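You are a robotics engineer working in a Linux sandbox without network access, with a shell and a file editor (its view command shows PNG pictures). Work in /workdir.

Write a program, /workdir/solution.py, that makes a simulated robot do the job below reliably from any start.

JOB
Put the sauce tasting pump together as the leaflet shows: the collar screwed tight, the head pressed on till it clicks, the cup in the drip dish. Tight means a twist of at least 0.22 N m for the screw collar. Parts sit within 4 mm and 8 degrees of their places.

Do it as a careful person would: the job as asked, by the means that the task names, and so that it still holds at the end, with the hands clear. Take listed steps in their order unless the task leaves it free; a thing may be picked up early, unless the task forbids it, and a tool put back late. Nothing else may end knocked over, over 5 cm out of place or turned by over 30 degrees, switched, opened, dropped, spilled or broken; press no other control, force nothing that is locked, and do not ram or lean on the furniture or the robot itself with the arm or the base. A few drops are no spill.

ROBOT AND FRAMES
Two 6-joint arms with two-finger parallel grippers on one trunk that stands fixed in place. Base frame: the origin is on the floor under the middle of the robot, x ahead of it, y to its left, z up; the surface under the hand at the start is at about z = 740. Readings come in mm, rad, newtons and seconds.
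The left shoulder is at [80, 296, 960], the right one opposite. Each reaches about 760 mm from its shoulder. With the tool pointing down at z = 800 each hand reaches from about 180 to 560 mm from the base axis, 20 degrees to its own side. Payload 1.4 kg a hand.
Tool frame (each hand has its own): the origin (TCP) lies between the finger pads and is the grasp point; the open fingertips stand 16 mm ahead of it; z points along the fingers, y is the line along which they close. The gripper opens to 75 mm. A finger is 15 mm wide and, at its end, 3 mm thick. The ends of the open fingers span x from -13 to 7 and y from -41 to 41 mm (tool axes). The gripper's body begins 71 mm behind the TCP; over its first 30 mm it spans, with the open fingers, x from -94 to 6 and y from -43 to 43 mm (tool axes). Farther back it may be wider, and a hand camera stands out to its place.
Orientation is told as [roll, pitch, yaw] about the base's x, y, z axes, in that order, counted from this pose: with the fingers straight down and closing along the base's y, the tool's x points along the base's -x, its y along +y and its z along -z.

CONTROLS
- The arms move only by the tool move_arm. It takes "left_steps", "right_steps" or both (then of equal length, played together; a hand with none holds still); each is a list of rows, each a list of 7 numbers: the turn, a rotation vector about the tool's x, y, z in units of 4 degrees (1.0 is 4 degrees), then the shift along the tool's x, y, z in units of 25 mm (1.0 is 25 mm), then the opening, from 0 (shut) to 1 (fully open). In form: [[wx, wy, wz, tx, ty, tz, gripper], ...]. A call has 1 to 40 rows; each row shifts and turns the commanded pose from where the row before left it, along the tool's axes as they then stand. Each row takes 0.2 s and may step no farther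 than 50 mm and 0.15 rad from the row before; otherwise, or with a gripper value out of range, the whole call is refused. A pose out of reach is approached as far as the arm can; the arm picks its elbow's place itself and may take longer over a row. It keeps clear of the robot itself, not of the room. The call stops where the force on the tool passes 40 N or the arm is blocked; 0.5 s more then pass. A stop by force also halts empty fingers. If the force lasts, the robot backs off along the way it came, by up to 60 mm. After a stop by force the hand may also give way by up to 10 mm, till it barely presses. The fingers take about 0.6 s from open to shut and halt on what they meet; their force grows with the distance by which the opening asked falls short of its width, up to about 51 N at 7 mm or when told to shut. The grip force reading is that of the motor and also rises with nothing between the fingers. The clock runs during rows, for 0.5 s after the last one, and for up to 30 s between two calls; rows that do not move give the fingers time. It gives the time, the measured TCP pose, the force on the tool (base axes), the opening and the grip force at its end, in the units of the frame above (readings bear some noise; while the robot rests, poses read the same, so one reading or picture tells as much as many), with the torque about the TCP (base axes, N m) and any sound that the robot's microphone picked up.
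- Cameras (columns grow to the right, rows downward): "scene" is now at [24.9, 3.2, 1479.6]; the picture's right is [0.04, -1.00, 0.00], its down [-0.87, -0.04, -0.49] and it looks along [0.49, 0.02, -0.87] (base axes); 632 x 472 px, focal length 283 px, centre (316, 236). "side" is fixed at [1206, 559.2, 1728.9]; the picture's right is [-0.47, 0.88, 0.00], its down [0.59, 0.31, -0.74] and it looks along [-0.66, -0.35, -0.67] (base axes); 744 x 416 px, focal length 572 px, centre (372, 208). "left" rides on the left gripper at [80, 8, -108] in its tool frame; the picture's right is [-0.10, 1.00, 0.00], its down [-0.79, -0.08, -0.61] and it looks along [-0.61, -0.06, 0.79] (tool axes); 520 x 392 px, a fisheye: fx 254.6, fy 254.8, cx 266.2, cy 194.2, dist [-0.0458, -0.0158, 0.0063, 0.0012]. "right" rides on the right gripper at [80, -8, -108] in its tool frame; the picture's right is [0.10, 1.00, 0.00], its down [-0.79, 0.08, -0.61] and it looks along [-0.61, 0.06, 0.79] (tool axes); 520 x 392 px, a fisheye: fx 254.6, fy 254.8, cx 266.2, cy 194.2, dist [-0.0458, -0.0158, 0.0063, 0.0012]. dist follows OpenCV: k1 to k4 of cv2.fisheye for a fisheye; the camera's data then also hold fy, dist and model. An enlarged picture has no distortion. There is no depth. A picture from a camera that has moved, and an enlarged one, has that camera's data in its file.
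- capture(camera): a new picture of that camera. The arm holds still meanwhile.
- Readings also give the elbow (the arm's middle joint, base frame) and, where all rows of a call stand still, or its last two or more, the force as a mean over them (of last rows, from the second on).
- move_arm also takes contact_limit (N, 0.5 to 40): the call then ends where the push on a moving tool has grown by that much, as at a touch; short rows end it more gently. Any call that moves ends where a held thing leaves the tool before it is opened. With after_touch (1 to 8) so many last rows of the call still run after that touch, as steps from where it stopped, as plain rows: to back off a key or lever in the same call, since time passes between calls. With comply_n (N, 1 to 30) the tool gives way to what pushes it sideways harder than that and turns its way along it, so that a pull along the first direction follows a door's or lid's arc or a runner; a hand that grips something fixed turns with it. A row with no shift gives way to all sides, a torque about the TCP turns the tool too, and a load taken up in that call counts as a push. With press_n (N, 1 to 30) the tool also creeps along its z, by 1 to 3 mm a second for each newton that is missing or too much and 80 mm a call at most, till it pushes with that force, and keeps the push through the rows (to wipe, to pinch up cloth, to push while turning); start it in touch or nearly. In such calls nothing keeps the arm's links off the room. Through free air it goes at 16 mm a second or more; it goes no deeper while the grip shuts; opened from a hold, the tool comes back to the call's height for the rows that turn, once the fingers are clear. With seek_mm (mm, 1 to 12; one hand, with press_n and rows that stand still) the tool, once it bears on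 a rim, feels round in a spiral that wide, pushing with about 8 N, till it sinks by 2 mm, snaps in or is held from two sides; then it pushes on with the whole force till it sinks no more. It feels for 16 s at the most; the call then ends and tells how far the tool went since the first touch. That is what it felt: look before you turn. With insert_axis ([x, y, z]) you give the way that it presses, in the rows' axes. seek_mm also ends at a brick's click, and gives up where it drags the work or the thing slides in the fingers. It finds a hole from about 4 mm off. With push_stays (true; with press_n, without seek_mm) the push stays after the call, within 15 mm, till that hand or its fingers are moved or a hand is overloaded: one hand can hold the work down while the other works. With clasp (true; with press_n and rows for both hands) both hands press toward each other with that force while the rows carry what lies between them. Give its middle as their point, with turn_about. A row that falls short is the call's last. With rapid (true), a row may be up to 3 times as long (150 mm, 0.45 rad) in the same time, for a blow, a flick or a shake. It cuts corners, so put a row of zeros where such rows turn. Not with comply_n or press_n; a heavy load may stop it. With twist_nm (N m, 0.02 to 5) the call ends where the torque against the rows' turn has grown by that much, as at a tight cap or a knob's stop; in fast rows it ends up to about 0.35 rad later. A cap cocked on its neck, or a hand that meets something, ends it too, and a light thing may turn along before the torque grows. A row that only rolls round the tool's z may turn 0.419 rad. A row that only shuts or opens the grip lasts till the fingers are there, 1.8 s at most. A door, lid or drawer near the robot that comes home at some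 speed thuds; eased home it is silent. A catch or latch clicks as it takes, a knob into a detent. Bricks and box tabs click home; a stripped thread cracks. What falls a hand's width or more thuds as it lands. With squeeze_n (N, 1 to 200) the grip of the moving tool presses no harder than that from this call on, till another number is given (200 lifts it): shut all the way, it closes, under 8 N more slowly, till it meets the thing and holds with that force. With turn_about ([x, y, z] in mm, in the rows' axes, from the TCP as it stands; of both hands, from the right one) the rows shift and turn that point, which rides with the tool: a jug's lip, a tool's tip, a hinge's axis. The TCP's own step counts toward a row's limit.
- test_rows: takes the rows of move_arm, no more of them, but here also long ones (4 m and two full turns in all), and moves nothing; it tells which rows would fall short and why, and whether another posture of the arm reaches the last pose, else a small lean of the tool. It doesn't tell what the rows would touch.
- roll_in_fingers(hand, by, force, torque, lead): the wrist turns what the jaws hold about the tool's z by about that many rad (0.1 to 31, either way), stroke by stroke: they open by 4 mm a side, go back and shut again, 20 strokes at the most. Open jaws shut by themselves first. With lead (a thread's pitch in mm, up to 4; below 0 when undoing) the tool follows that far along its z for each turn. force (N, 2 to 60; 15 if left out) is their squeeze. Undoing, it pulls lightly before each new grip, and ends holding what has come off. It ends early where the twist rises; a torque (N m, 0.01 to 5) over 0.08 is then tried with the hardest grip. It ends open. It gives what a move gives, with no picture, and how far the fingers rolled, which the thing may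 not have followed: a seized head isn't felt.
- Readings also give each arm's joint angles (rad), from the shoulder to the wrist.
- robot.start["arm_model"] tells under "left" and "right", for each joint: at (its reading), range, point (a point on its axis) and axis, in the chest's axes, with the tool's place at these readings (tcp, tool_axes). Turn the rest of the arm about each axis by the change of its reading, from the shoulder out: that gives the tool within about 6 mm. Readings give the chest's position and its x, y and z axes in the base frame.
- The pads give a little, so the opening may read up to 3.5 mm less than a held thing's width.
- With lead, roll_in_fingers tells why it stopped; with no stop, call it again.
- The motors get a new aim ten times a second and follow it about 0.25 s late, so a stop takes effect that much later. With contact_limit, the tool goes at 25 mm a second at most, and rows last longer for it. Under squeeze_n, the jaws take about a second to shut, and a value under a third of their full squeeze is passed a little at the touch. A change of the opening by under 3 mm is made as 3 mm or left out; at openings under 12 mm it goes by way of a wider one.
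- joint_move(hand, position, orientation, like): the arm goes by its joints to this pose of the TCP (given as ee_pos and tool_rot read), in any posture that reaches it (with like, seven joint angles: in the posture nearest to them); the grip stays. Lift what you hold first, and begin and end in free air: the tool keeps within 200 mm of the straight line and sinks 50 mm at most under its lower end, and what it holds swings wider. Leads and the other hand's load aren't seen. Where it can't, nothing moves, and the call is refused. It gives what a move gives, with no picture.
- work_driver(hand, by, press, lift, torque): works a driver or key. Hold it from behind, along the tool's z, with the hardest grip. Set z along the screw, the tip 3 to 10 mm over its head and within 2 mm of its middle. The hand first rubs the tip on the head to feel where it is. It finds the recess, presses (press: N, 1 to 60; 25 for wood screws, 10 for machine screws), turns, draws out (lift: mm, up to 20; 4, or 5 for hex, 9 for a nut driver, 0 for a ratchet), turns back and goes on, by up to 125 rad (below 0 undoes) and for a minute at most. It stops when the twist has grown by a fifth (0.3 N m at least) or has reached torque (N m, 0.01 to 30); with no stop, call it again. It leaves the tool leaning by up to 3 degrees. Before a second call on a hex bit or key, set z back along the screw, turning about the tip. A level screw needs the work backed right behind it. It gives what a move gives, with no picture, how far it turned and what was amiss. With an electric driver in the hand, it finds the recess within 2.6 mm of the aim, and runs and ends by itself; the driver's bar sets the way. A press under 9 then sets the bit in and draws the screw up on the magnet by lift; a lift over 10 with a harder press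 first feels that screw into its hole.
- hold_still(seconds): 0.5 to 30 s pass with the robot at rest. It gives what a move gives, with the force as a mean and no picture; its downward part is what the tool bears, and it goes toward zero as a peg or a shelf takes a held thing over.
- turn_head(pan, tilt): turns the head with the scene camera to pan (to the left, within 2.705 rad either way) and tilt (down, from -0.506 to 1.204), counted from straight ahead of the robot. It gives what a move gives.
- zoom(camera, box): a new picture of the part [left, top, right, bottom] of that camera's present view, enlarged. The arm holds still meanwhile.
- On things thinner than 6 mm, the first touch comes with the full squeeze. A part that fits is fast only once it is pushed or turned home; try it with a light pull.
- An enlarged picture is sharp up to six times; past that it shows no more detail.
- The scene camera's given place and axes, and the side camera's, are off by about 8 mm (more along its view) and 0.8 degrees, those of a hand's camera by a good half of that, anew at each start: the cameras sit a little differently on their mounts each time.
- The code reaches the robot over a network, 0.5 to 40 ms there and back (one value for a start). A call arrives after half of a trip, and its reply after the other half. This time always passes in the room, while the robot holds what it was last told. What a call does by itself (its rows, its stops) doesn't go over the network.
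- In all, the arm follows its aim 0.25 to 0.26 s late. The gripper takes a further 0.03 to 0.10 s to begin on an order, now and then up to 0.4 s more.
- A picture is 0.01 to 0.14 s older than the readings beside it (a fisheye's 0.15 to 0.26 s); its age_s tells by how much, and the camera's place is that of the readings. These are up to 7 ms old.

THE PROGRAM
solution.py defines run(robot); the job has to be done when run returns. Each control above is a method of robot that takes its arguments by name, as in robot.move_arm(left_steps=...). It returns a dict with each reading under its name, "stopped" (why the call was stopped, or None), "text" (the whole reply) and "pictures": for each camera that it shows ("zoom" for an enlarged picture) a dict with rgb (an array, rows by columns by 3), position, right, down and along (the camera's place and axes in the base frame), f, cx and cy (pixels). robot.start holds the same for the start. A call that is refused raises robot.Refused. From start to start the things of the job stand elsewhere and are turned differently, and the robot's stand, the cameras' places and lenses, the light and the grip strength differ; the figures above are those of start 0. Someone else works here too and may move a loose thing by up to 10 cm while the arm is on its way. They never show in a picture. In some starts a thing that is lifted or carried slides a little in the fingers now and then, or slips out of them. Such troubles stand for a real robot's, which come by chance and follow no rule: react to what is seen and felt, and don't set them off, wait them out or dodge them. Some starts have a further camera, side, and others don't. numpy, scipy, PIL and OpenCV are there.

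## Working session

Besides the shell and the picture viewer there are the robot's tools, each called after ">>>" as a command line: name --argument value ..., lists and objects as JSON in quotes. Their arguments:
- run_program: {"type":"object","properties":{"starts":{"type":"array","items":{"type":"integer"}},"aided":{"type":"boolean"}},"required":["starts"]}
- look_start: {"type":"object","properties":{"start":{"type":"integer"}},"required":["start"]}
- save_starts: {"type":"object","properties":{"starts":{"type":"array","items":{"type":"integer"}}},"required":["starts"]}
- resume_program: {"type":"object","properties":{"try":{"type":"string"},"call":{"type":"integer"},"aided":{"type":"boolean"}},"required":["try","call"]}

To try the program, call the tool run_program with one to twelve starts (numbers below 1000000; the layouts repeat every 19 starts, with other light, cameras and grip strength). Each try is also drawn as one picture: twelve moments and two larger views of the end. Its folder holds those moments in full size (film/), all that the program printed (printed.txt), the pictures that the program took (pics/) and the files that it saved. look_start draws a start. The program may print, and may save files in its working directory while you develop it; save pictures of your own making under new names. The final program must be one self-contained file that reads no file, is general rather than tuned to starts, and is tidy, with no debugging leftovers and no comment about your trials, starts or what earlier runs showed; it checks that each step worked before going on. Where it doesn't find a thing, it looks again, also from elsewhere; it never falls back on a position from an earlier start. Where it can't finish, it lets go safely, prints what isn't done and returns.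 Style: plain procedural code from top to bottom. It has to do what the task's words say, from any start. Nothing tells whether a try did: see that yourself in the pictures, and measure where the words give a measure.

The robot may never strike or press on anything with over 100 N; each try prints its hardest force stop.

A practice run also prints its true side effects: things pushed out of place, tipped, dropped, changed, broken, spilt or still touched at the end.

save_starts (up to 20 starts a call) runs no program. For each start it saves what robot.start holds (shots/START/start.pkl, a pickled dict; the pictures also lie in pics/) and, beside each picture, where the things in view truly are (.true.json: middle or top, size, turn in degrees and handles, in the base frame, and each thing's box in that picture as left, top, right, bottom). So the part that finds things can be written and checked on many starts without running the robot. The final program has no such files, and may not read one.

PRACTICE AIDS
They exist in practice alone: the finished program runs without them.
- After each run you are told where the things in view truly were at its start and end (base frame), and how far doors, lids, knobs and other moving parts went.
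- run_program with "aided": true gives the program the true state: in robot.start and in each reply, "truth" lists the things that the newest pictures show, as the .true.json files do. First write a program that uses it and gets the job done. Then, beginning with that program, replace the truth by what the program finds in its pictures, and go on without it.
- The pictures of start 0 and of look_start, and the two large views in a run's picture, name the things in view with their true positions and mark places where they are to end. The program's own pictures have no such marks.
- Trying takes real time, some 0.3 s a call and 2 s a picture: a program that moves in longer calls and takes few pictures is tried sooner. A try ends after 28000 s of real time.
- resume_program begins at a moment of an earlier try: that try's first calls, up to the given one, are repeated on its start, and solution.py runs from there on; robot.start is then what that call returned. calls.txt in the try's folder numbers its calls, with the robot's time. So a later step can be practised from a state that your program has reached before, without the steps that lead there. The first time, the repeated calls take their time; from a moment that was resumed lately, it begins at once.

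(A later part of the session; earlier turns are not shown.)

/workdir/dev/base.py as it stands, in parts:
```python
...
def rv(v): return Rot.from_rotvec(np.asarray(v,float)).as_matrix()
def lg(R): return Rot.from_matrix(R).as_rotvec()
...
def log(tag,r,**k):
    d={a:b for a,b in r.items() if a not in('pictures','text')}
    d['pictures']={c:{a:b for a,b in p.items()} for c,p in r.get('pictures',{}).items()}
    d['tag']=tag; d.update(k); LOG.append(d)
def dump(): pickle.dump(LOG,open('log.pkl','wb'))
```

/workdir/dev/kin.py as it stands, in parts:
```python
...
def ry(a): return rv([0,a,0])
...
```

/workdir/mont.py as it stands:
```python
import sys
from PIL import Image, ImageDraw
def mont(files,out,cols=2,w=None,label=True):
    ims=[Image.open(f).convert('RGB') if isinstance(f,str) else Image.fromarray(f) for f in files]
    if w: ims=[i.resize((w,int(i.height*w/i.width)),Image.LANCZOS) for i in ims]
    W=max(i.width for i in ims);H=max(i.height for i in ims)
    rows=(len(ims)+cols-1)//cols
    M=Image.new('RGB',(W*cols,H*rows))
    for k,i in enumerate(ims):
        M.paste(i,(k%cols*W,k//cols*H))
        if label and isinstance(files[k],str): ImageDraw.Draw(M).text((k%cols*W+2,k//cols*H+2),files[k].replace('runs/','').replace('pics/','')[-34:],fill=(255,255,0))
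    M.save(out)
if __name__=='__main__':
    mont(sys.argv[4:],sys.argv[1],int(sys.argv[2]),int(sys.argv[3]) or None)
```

View /workdir/m.png

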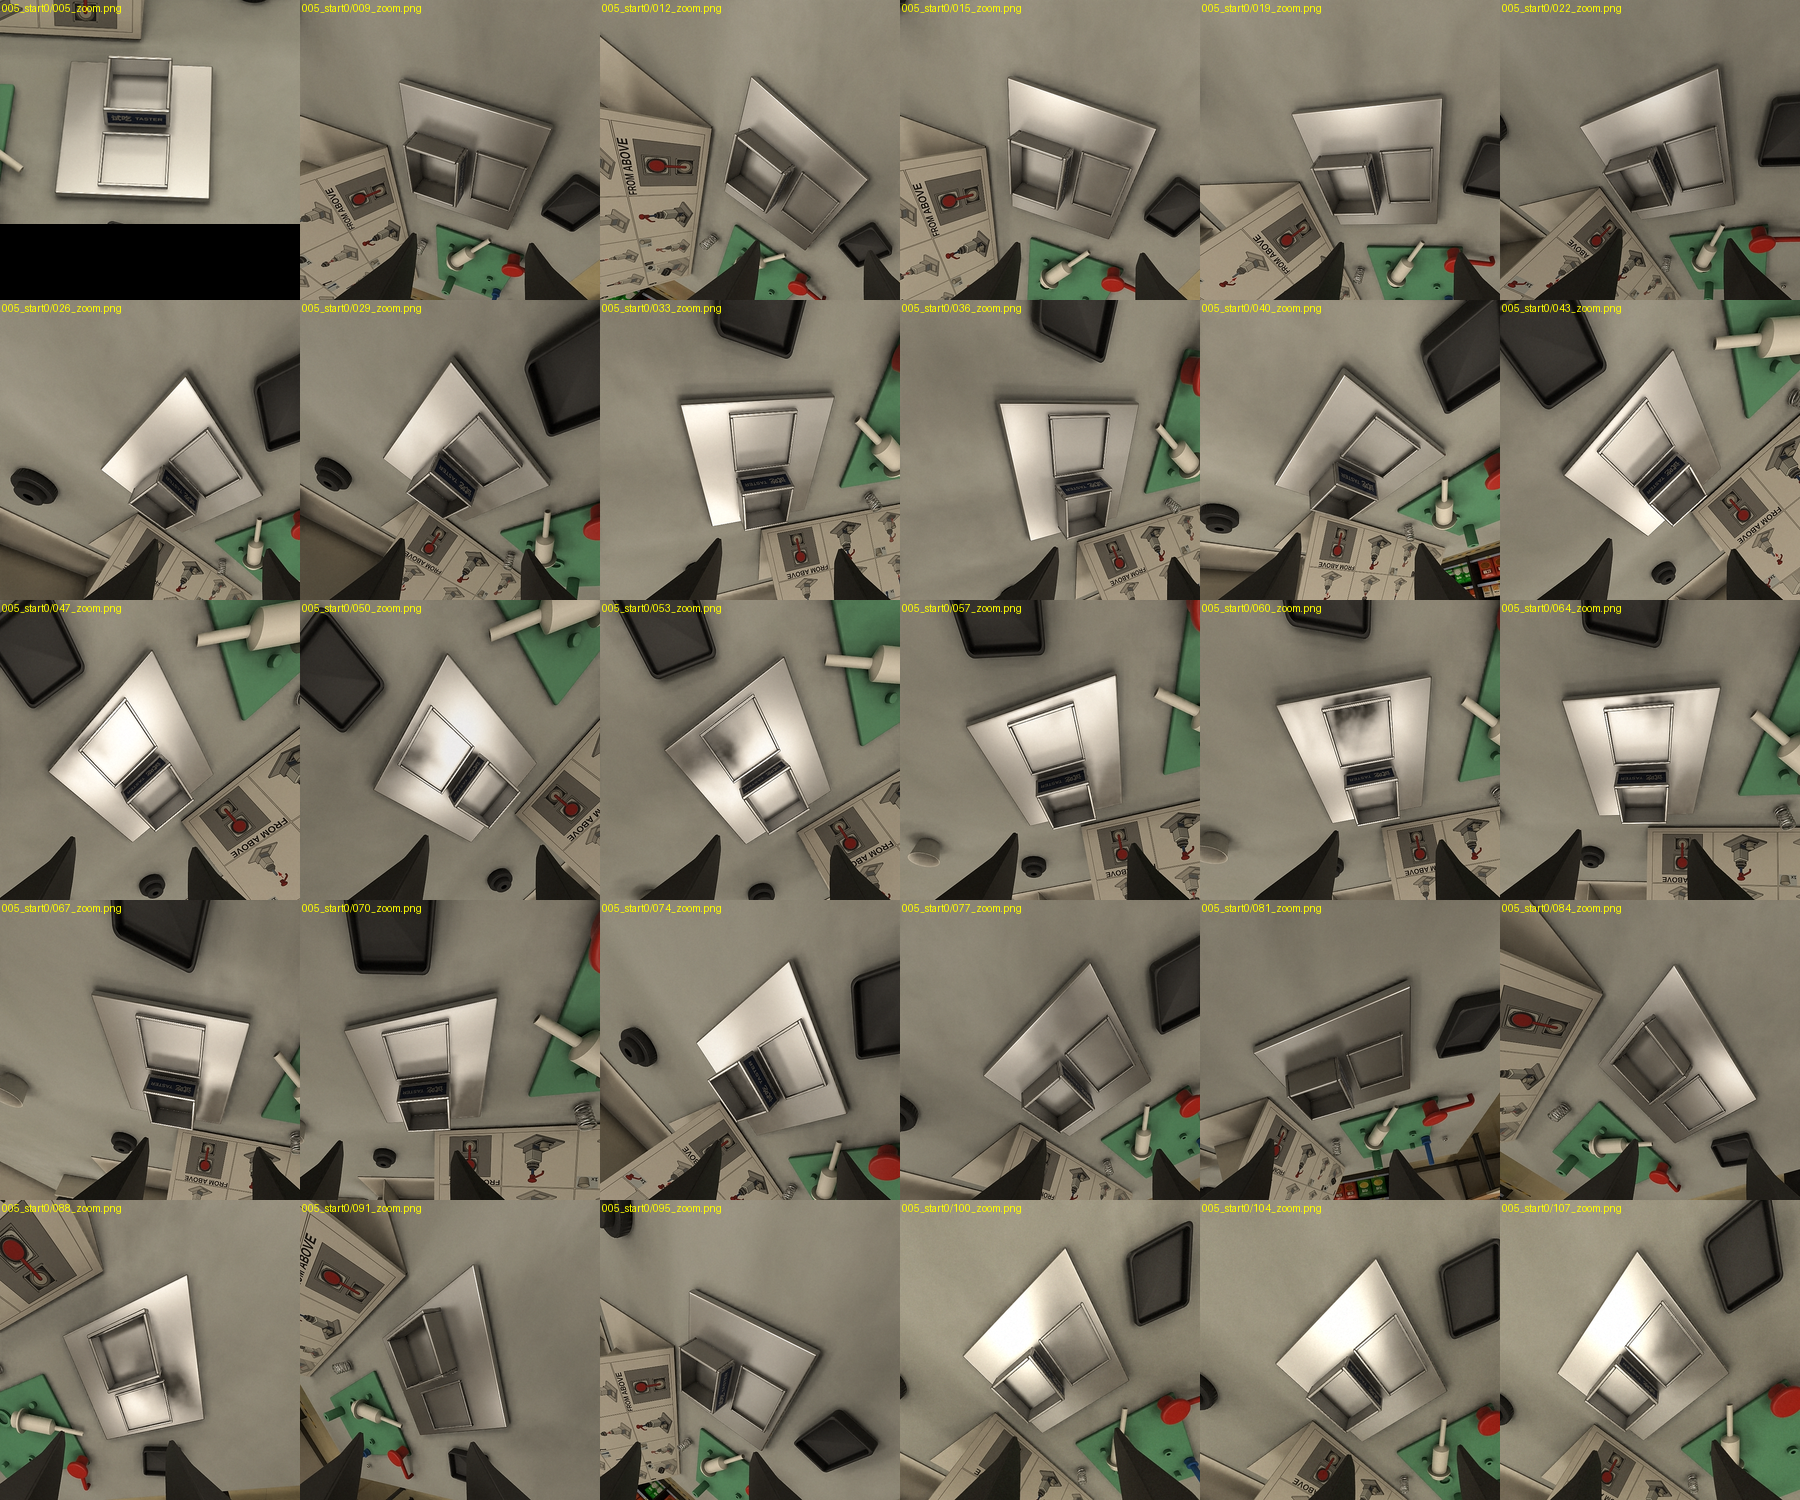

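```bash
cd /workdir; cat > t.py <<'E'
import json,numpy as np
np.set_printoptions(precision=1,suppress=True,linewidth=160)
c={k:np.array(v) for k,v in json.load(open('runs/003_start0/pics/009_zoom.json')).items()}
def bp(u,v,z):
    r=c['along']+c['right']*(u-632-c['cx'])/c['f']+c['down']*(v-c['cy'])/c['f'];return c['position']+r*(z-c['position'][2])/r[2]
P=np.array([bp(*p,748) for p in[(768,60),(1014,69),(1009,296),(743,288)]]);o=P.mean(0)*[1,1,0];print(o,P-o)
print(np.array([bp(*p,780) for p in[(834,50),(944,54),(942,144),(826,141)]])-o)
print(bp(940,171,748)-o, np.array([bp(*p,752) for p in[(823,183),(941,186),(937,277),(816,274)]])-o)
E
python3 t.py; python3 mont.py m.png 2 900 runs/005_start0/pics/005_zoom.png runs/005_start0/pics/088_zoom.png
```

```text
[443.9  61.7   0. ] [[ 74.5  74.  748. ]
 [ 74.7 -72.4 748. ]
 [-73.7 -73.3 748. ]
 [-75.4  71.7 748. ]]
[[ 61.5  31.3 780. ]
 [ 61.6 -31.6 780. ]
 [  1.7 -33.4 780. ]
 [  0.8  30.6 780. ]]
[  3. -32. 748.] [[-10.1  33.4 752. ]
 [ -9.1 -33.2 752. ]
 [-66.  -33.8 752. ]
 [-67.1  32.2 752. ]]
```

View /workdir/m.png

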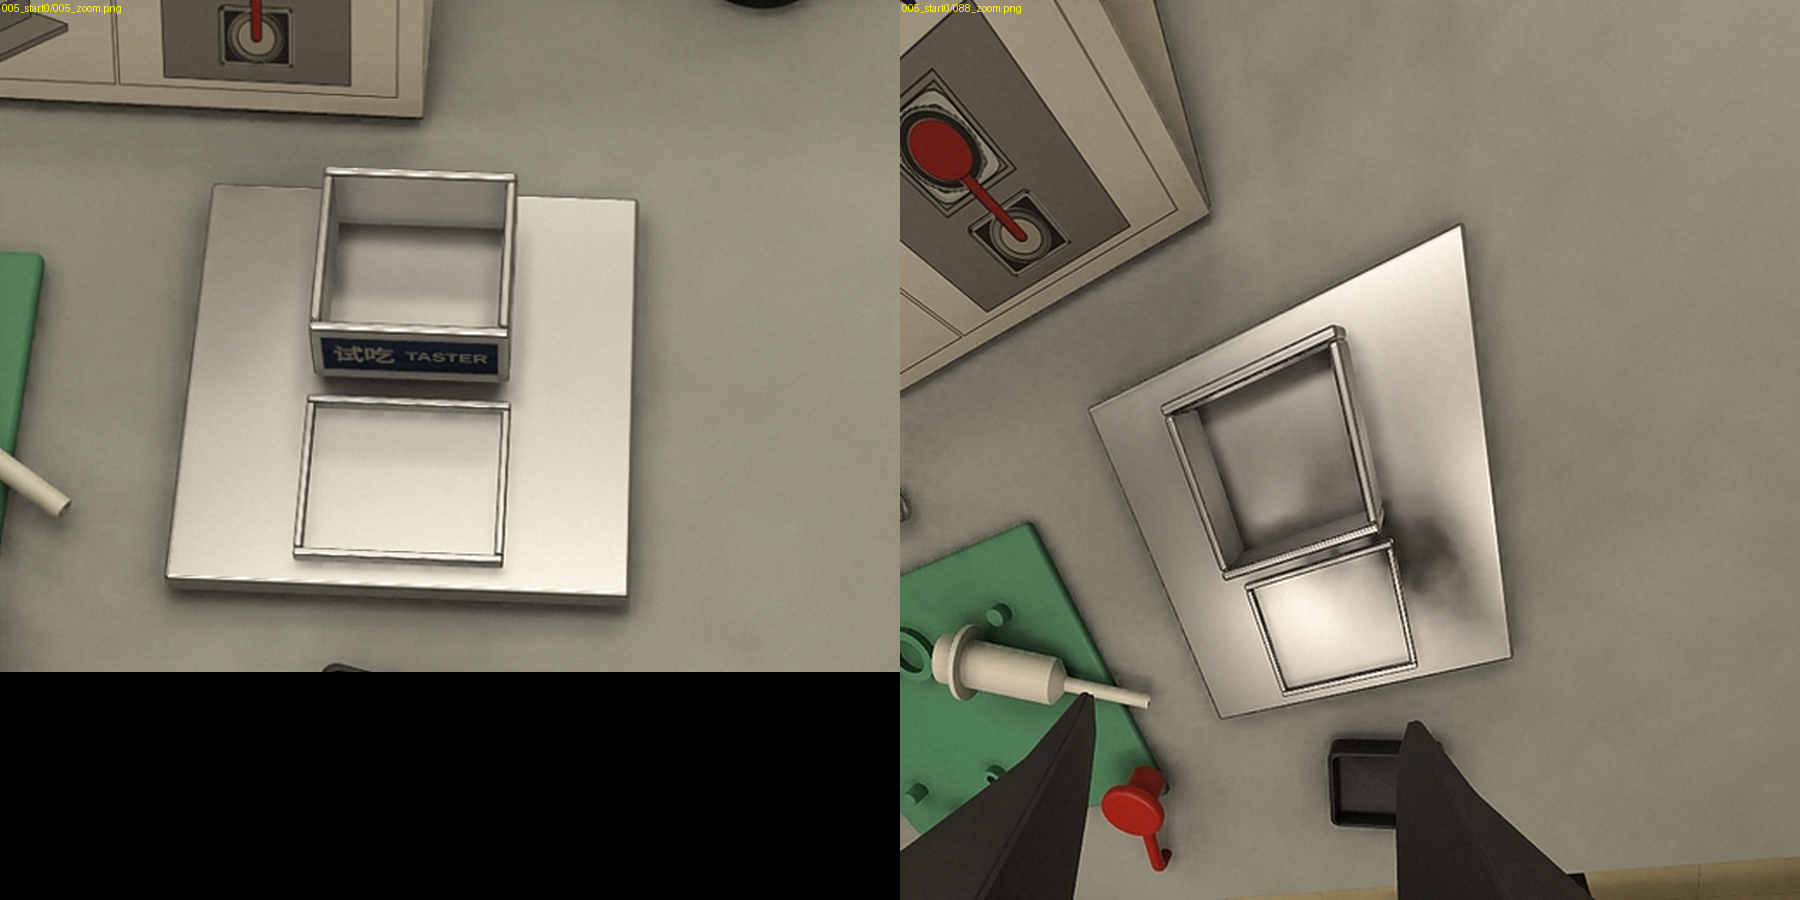

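```bash
cd /workdir; cat > dev/fit.py <<'E'
def rings(rows):
    """Cross-sections (z, half length, half width, corner radius); (z, r) is a circle."""
    return np.array([r if len(r)==4 else (r[0],r[1],r[1],r[1]) for r in rows],float)
def solid(outer,inner=(),at=(0,0,0),R=np.eye(3),hide=()):
    return dict(outer=rings(outer),inner=rings(inner),at=np.array(at,float),R=R,hide=hide)
ANG=np.concatenate([np.linspace(0,np.pi/2,25)+k*np.pi/2 for k in range(4)])
QUAD=np.repeat([[1,1],[-1,1],[-1,-1],[1,-1]],25,axis=0)
RAD=np.stack([np.cos(ANG),np.sin(ANG),0*ANG],1)
def ring_points(z,a,b,r):
    return np.column_stack([QUAD*[a-r,b-r],np.full(len(ANG),z)])+r*RAD
def within(prof,P):
    if not len(prof): return np.zeros(P.shape[:-1],bool)
    z=P[...,2]; a,b,r=(np.interp(z,prof[:,0],prof[:,k]) for k in(1,2,3))
    dx=np.maximum(np.abs(P[...,0])-a+r,0); dy=np.maximum(np.abs(P[...,1])-b+r,0)
    return (z>=prof[0,0])&(z<=prof[-1,0])&(dx*dx+dy*dy<=r*r)
def inside(shape,P):
    hit=np.zeros(P.shape[:-1],bool)
    for s in shape:
        Q=(P-s['at'])@s['R']; m=within(s['outer'],Q)
        if len(s['inner']): m[m]=~within(s['inner'],Q[m])
        hit|=m
    return hit
RAY=np.concatenate([np.arange(0.8,6,0.8),np.arange(6,40,1.5),np.arange(40,130,3.)])
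def contour(shape,eye,step):
    """Points and tangents of the edges and outlines that an eye at this place (object frame) sees."""
    Ps,Ts,Ns=[],[],[]
    for s in shape:
        e=(eye-s['at'])@s['R']; P,T,N=[],[],[]
        for prof,sign in((s['outer'],1),(s['inner'],-1)):
            pts=[ring_points(*r) for r in prof]
            for r,A in zip(prof,pts):
                if r[0] in s['hide']: continue
                A=np.vstack([A,A[:1]]); arc=np.r_[0,np.cumsum(np.linalg.norm(np.diff(A,axis=0),axis=1))]
                n=max(8,int(arc[-1]/step)); u=(np.arange(n)+0.5)*arc[-1]/n
                th=np.interp(u,arc,np.r_[ANG,2*np.pi])
                P.append(np.stack([np.interp(u,arc,A[:,k]) for k in range(3)],1))
                T.append(np.stack([-np.sin(th),np.cos(th),0*th],1)); N.append(sign*np.stack([np.cos(th),np.sin(th),0*th],1))
            for A,B in zip(pts,pts[1:]):
                if B[0,2]-A[0,2]<0.3: continue
                nrm=np.cross(RAD[:,[1,0,2]]*[-1,1,0],B-A); d=(nrm*(e-A)).sum(1)
                for i in np.flatnonzero(d[:-1]*d[1:]<0):
                    if i%25==24 and np.linalg.norm(A[i]-A[i+1])>1e-6: continue
                    w=d[i]/(d[i]-d[i+1]); a=A[i]+w*(A[i+1]-A[i]); b=B[i]+w*(B[i+1]-B[i]); L=np.linalg.norm(b-a)
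                    n=max(1,int(L/step)); u=(np.arange(n)[:,None]+0.5)/n
                    P.append(a+u*(b-a)); T.append(np.tile((b-a)/L,(n,1))); N.append(np.tile(sign*RAD[i],(n,1)))
        Ps.append(np.vstack(P)@s['R'].T+s['at']); Ts.append(np.vstack(T)@s['R'].T); Ns.append(np.vstack(N)@s['R'].T)
    P,T,N=np.vstack(Ps),np.vstack(Ts),np.vstack(Ns)
    V=eye-P; V/=np.linalg.norm(V,axis=1)[:,None]
    seen=~inside(shape,(P+0.15*N)[:,None]+V[:,None]*RAY[:,None]).any(1)
    return P[seen],T[seen]
def view(pic):
    img=cv2.GaussianBlur(np.sqrt(pic['rgb'].astype(np.float32)+4),(0,0),0.8)
    return dict(p=np.array(pic['position'],float),R=Rot.from_matrix(np.stack([pic['right'],pic['down'],pic['along']],1)).as_matrix(),f=pic['f'],c=np.array([pic['cx'],pic['cy']])-0.5,rgb=pic['rgb'],
                gx=cv2.Sobel(img,-1,1,0,scale=1/8),gy=cv2.Sobel(img,-1,0,1,scale=1/8))
def project(v,X):
    Y=(X-v['p'])@v['R']; return v['c']+v['f']*Y[...,:2]/Y[...,2:]
def sample(img,uv):
    uv=uv.astype(np.float32); return cv2.remap(img,uv[...,0],uv[...,1],cv2.INTER_LINEAR)
def across(v,uv,n):
    """Strength of the edge that runs across the direction n at these pixels."""
    gx,gy=sample(v['gx'],uv),sample(v['gy'],uv); nx,ny=n[:,0,None,None],n[:,1,None,None]
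    a=np.sqrt(((gx*nx+gy*ny)**2).mean(-1)); b=np.sqrt(((gx*ny-gy*nx)**2).mean(-1))
    return np.maximum(a-b,0)
def outline(v,shape,p,R,px=5):
    eye=(v['p']-p)@R
    P,T=contour(shape,eye,px*np.linalg.norm(eye)/v['f'])
    uv=project(v,P@R.T+p); t=project(v,(P+0.1*T)@R.T+p)-uv; t/=np.linalg.norm(t,axis=1)[:,None]+1e-12
    ok=((uv>3)&(uv<np.array(v['rgb'].shape[1::-1])-4)).all(1)
    if 'mask' in v: ok[ok]=v['mask'][uv[ok,1].astype(int),uv[ok,0].astype(int)]==0
    return P[ok],uv[ok],t[ok][:,::-1]*[-1,1]
def best_shift(v,uv,n,reach):
    k=max(1,len(uv)//250); uv,n=uv[::k],n[::k]
    g=np.arange(-reach,reach+1,1.5); D=np.stack(np.meshgrid(g,g),-1).reshape(-1,2)
    sc=np.concatenate([np.tanh(across(v,uv[:,None]+d,n)/0.25).mean(0) for d in np.array_split(D,len(D)//8000+1)])
    i=np.argmax(sc); return D[i],sc[i]
def fit(v,shape,place,x0,sigma,widths=(5,3,2,1.3,1,1),x=None):
    """Moves the shape, at place(x) = (position, rotation), till its edges lie on those of the picture."""
    x0=np.array(x0,float); x=x0.copy() if x is None else np.array(x,float); sigma=np.array(sigma,float)
    for w in widths:
        P,uv,n=outline(v,shape,*place(x))
        if len(P)<12: return x,0.,None
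        s=np.arange(-np.ceil(2.5*w)-1,np.ceil(2.5*w)+1.1,0.5)
        G=across(v,uv[:,None]+n[:,None]*s[:,None],n)
        peak=(G[:,1:-1]>=G[:,:-2])&(G[:,1:-1]>G[:,2:])
        i=np.argmax(peak*np.tanh(G[:,1:-1]/0.6)*np.exp(-s[1:-1]**2/(2*w*w)),1)+1; k=np.arange(len(P))
        a,b,c=G[k,i-1],G[k,i],G[k,i+1]
        off=s[i]+0.25*np.clip((a-c)/np.minimum(a-2*b+c,-1e-6),-1,1)
        strength=np.tanh(b/0.25)**2*peak[k,i-1]; goal=(uv*n).sum(1)+off
        def miss(x):
            p,R=place(x); return (project(v,P@R.T+p)*n).sum(1)-goal
        e=miss(x); J=np.stack([(miss(x+1e-3*d)-e)/1e-3 for d in np.diag(sigma)],1); z=np.zeros(len(x))
        for _ in range(4):
            W=strength/(1+((e+J@z)/(0.6*w))**2)**2*0.5
            H=J.T@(J*W[:,None])+np.eye(len(x)); z=-np.linalg.solve(H,J.T@(W*e)+(x-x0)/sigma)
        x=x+z*sigma
    return x,float((strength*np.exp(-(e+J@z)**2/2)).mean()),np.linalg.inv(H)*np.outer(sigma,sigma)
def draw(v,items,scale=1,col=(0,255,0)):
    im=cv2.resize(v['rgb'],None,fx=scale,fy=scale,interpolation=cv2.INTER_CUBIC)
    for shape,p,R in items:
        for u in outline(v,shape,p,R)[1]: cv2.circle(im,tuple(int(round(((a+.5)*scale-.5)*16)) for a in u),14,col,-1,cv2.LINE_AA,4)
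    return im
E
cat > dev/lib.py <<'E'
for f in('base','kin','fit'): exec(open(f'/workdir/dev/{f}.py').read())
import sys,glob; sys.path.insert(0,'/workdir')
from mont import mont
E
cat > t.py <<'E'
exec(open('dev/lib.py').read())
def stand(g):
    t,so,si,fx,fa,fb,fw,fh,px,la,z0,z1=g
    return [solid([(0,77.5,75,.2),(t,77.5,75,.2)],at=(px,0,0),hide=()),
     solid([(t,so,so,.2),(40,so,so,.2)],[(t,si,si,.2),(40,si,si,.2)]),
     solid([(t,fa,fb,.2),(t+fh,fa,fb,.2)],[(t,fa-fw,fb-fw,.2),(t+fh,fa-fw,fb-fw,.2)],at=(fx,0,0)),
     solid([(0,(z1-z0)/2,la,.2)],at=(-so-.3,0,(z0+z1)/2),R=ry(-np.pi/2))]
if __name__=='__main__':
  g=[6,32.5,29,-72,30,34,3,4,-32.5,29.5,12,35]
  out=[]
  for run,o in(('005_start0',[490,50,740.]),('005_start14',[490,-50,740.])):
    L=[l for l in pickle.load(open(f'runs/{run}/log.pkl','rb')) if l['tag'] in('cal','stand_scene')]
    o=np.array(o);ims=[]
    for l in L:
        v=view(l['pictures']['zoom']); sh=stand(g)
        def place(x):
            Q=rv(x[:3]); return v['p']+Q@(o+x[3:]-v['p']),Q
        best=None
        for a in(-3,0,3):
          for sc in (-.03,0,.03):
            d=o-[30,0,0]-v['p']; x=np.r_[d/np.linalg.norm(d)*np.radians(a),d*sc]
            P,uv,n=outline(v,sh,*place(x)); s,q=best_shift(v,uv,n,50)
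            if best is None or q>best[0]: best=q,x,s,uv.mean(0)
        q,x,s,m=best
        r0=v['R']@np.r_[(m-v['c'])/v['f'],1];r1=v['R']@np.r_[(m+s-v['c'])/v['f'],1]
        x[:3]=lg(rv(np.cross(r0,r1)/np.linalg.norm(r0)/np.linalg.norm(r1))@rv(x[:3]))
        x,q2,C=fit(v,sh,place,np.zeros(6),[.06]*3+[15]*3,widths=(6,5,4,3,3,2,2,1.3,1,1),x=x)
        if len(ims)<14: print(l['hand'],round(q,2),round(q2,2),np.degrees(x[:3]),x[3:])
        out.append((run,l['hand'],l['state'],l['pictures']['zoom'],o,x,q2,C))
        ims.append(draw(v,[(sh,*place(x))],2))
    if run=='005_start0': mont([ims[i] for i in(0,1,9,15,26,28)],'m.png',3,650)
  pickle.dump(out,open('cal.pkl','wb'))
  print(np.array([o[6] for o in out]))
E
time python3 t.py; cp t.py dev/standfit.py
```

```text
scene 0.79 0.62 [0.68 0.21 0.37] [  5.71   2.17 -24.66]
right 0.64 0.57 [ 1.96  2.53 -0.14] [ 6.2  -9.02 -4.85]
right 0.69 0.6 [0.59 2.07 0.36] [ 7.85 -5.58  1.88]
right 0.67 0.6 [0.37 1.73 0.03] [ 3.86 -5.33  3.07]
right 0.71 0.66 [ 1.82  2.24 -0.29] [  4.51 -10.67  -1.47]
right 0.69 0.65 [ 1.74  0.89 -0.03] [-2.14 -7.99 -3.24]
right 0.72 0.6 [ 3.28  0.02 -0.23] [ -2.57 -11.68  -9.87]
right 0.71 0.62 [2.21 0.42 0.12] [-2.49 -8.19 -5.55]
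right 0.73 0.67 [0.94 1.23 0.04] [-1.14 -1.41  2.66]
right 0.75 0.63 [1.56 0.85 0.04] [-1.75 -2.53 -1.77]
right 0.71 0.52 [ 0.87  1.92 -0.49] [-3.77 -0.93  2.54]
right 0.76 0.66 [1.03 0.86 0.17] [-0.55  0.86  3.8 ]
right 0.77 0.69 [ 1.16  0.66 -0.2 ] [-0.71 -1.13  5.12]
right 0.79 0.74 [ 0.89  0.43 -0.12] [-1.56  0.22  4.49]
scene 0.81 0.61 [ 0.51 -1.79  0.19] [ -8.59  -3.75 -18.89]
right 0.62 0.51 [ 3.37 -0.17 -1.3 ] [3.46 1.27 0.01]
right 0.66 0.54 [ 3.4  -1.45 -1.79] [-1.35 -1.73  3.16]
right 0.67 0.56 [ 4.05 -1.97 -1.63] [-3.64 -2.41 -1.26]
right 0.69 0.58 [ 3.74 -2.11 -2.02] [-4.88 -0.51 -3.97]
right 0.64 0.63 [ 4.17 -2.33 -2.36] [-7.49  4.72 -5.31]
right 0.69 0.63 [ 3.75 -0.61 -2.29] [-2.07 13.39  4.69]
right 0.64 0.57 [ 5.3  -2.13 -1.77] [-4.04  8.39 -1.25]
right 0.71 0.57 [ 3.14 -4.2  -2.32] [-10.34   2.75 -12.41]
right 0.69 0.67 [ 2.36 -4.68 -2.29] [-6.61  8.48  1.74]
right 0.68 0.73 [ 2.51 -5.2  -2.27] [-9.32  8.96  2.82]
right 0.73 0.76 [ 0.81 -4.61 -2.26] [-8.67 13.94 -0.3 ]
right 0.74 0.79 [ 1.86 -4.92 -1.91] [-8.09  8.83 -1.67]
right 0.64 0.69 [ 0.74 -3.71 -1.74] [-1.16  9.48  4.73]
[0.62 0.57 0.6  0.6  0.66 0.65 0.6  0.62 0.67 0.63 0.52 0.66 0.69 0.74 0.8  0.7  0.68 0.7  0.64 0.66 0.63 0.64 0.57 0.64 0.68 0.6  0.59 0.74 0.76 0.75 0.68
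 0.73 0.63 0.77 0.65 0.55 0.75 0.76 0.71 0.65 0.66 0.7  0.68 0.67 0.66 0.68 0.68 0.64 0.73 0.59 0.53 0.56 0.58 0.61 0.51 0.54 0.56 0.58 0.63 0.63 0.57 0.57
 0.67 0.73 0.76 0.79 0.69 0.69 0.64 0.66 0.74 0.68 0.78 0.72 0.64 0.69 0.67 0.67 0.51 0.59 0.66 0.56 0.59 0.55 0.46 0.57 0.59 0.64 0.67 0.53 0.53 0.66 0.67
 0.68 0.64 0.67 0.75 0.62 0.71 0.47 0.63 0.64 0.6  0.58 0.54 0.44]
real	2m32.068s
user	2m13.481s
sys	0m13.428s
```

View /workdir/m.png

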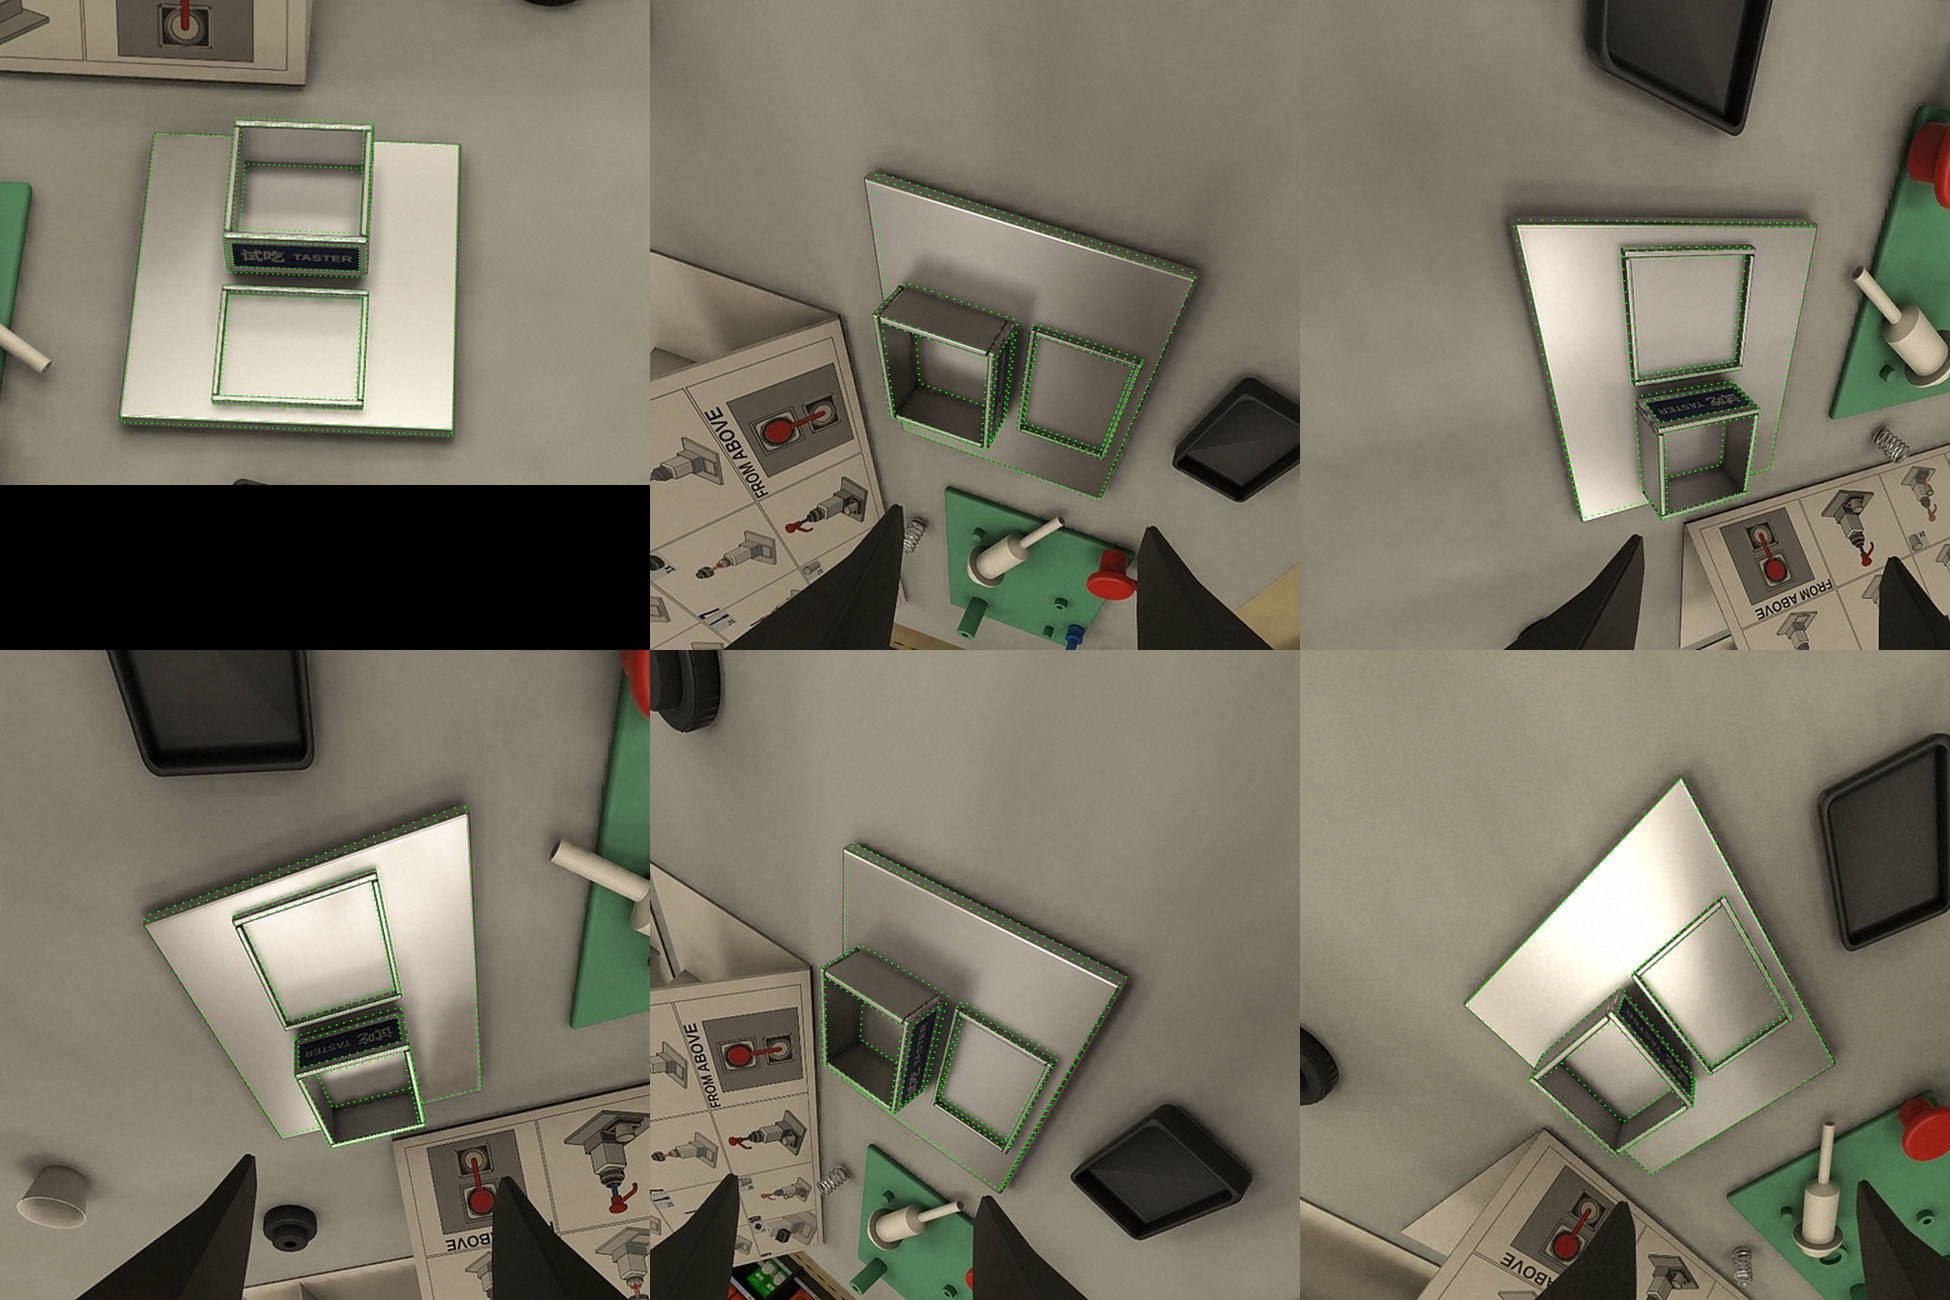

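```bash
cd /workdir; cat >> dev/lib.py <<'E'
def refine_shape(shapefn,g,obs,widths=(2,2,1.5,1.2,1,1),gs=1.0,free=None):
    """obs: list of [view, place, x, x0, sigma]"""
    g=np.array(g,float); free=list(range(len(g))) if free is None else free
    for w in widths:
        Hg=np.eye(len(free))/gs**2; bg=np.zeros(len(free)); back=[]; qs=[]
        sh=shapefn(g); shs=[shapefn(g+1e-4*np.eye(len(g))[k]) for k in free]
        for o in obs:
            v,place,x,x0,sigma=o; sigma=np.array(sigma,float); p,R=place(x)
            P,uv,n=outline(v,sh,p,R)
            Us=[outline(v,s,p,R)[1] for s in shs]
            D=[]
            for U in Us:
                if len(U)!=len(uv):
                    j=np.argmin(((uv[:,None]-U[None])**2).sum(-1),1); U=U[j]
                d=((U-uv)*n).sum(1)/1e-4; d[np.abs(d)>60]=0; D.append(d)
            D=np.array(D).T
            s=np.arange(-np.ceil(2.5*w)-1,np.ceil(2.5*w)+1.1,0.5)
            G=across(v,uv[:,None]+n[:,None]*s[:,None],n)
            peak=(G[:,1:-1]>=G[:,:-2])&(G[:,1:-1]>G[:,2:])
            i=np.argmax(peak*np.tanh(G[:,1:-1]/0.6)*np.exp(-s[1:-1]**2/(2*w*w)),1)+1; k=np.arange(len(P))
            a,b,c=G[k,i-1],G[k,i],G[k,i+1]
            off=s[i]+0.25*np.clip((a-c)/np.minimum(a-2*b+c,-1e-6),-1,1)
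            st=np.tanh(b/0.25)**2*peak[k,i-1]; e=-off
            def m(x):
                p,R=place(x); return ((project(v,P@R.T+p)-uv)*n).sum(1)
            J=np.stack([m(x+1e-3*d)/1e-3 for d in np.diag(sigma)],1)
            W=st/(1+(e/(w))**2)**2*.5; qs.append((st*np.exp(-e**2/2)).mean())
            A=J.T@(J*W[:,None])+np.eye(len(x)); B=J.T@(D*W[:,None]); ba=J.T@(W*e)+(x-x0)/sigma
            Ai=np.linalg.inv(A); Hg+=D.T@(D*W[:,None])-B.T@Ai@B; bg+=D.T@(W*e)-B.T@Ai@ba; back.append((Ai,B,ba,sigma))
        dg=-np.linalg.solve(Hg,bg); g[free]+=dg
        for o,(Ai,B,ba,sigma) in zip(obs,back): o[2]=o[2]-Ai@(ba+B@dg)*sigma
    print(round(np.mean(qs),3),g)
    return g
E
cat > t.py <<'E'
exec(open('dev/lib.py').read())
def stand(g):
    t,so,si,fx,fa,fb,fw,fh,px,la,z0,z1=g
    return [solid([(0,77.5,75,.2),(t,77.5,75,.2)],at=(px,0,0),hide=()),
     solid([(t,so,so,.2),(40,so,so,.2)],[(t,si,si,.2),(40,si,si,.2)]),
     solid([(t,fa,fb,.2),(t+fh,fa,fb,.2)],[(t,fa-fw,fb-fw,.2),(t+fh,fa-fw,fb-fw,.2)],at=(fx,0,0)),
     solid([(0,(z1-z0)/2,la,.2)],at=(-so-.3,0,(z0+z1)/2),R=ry(-np.pi/2))]
C=pickle.load(open('cal.pkl','rb'));obs=[]
for run,h,st,pic,o,x,q,_ in C:
    v=view(pic)
    obs.append([v,(lambda x,v=v,o=o:(v['p']+rv(x[:3])@(o+x[3:]-v['p']),rv(x[:3]))),x,np.zeros(6),[.06]*3+[15]*3])
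g=[8,32.5,29,-72,30,34,3,4,-32.5,29.5,12,35]
for i in range(2): g=refine_shape(stand,g,obs[::5],widths=(3,2,2,1.5,1.2,1))
sh=stand(g);out=[]
for c,o in zip(C,obs):
    x,q,Cv=fit(o[0],sh,o[1],o[3],o[4],widths=(3,2,1.3,1,1),x=o[2]); out.append(c[:5]+(x,q,Cv)); o[2]=x
print(np.mean([o[6] for o in out]))
pickle.dump(out,open('cal2.pkl','wb'))
mont([draw(obs[i][0],[(sh,*obs[i][1](obs[i][2]))],2)[150:850,150:850] for i in(1,26)],'m.png',2)
E
time python3 t.py
```

```text
0.726 [  8.99  32.56  29.99 -72.91  29.77  33.62   1.95   4.94 -33.13  29.59  15.12  35.43]
0.749 [  9.24  32.51  30.12 -73.14  29.67  33.65   1.63   5.01 -33.21  29.59  15.07  35.33]
0.7461379641552673
real	0m43.433s
user	0m39.526s
sys	0m1.398s
```

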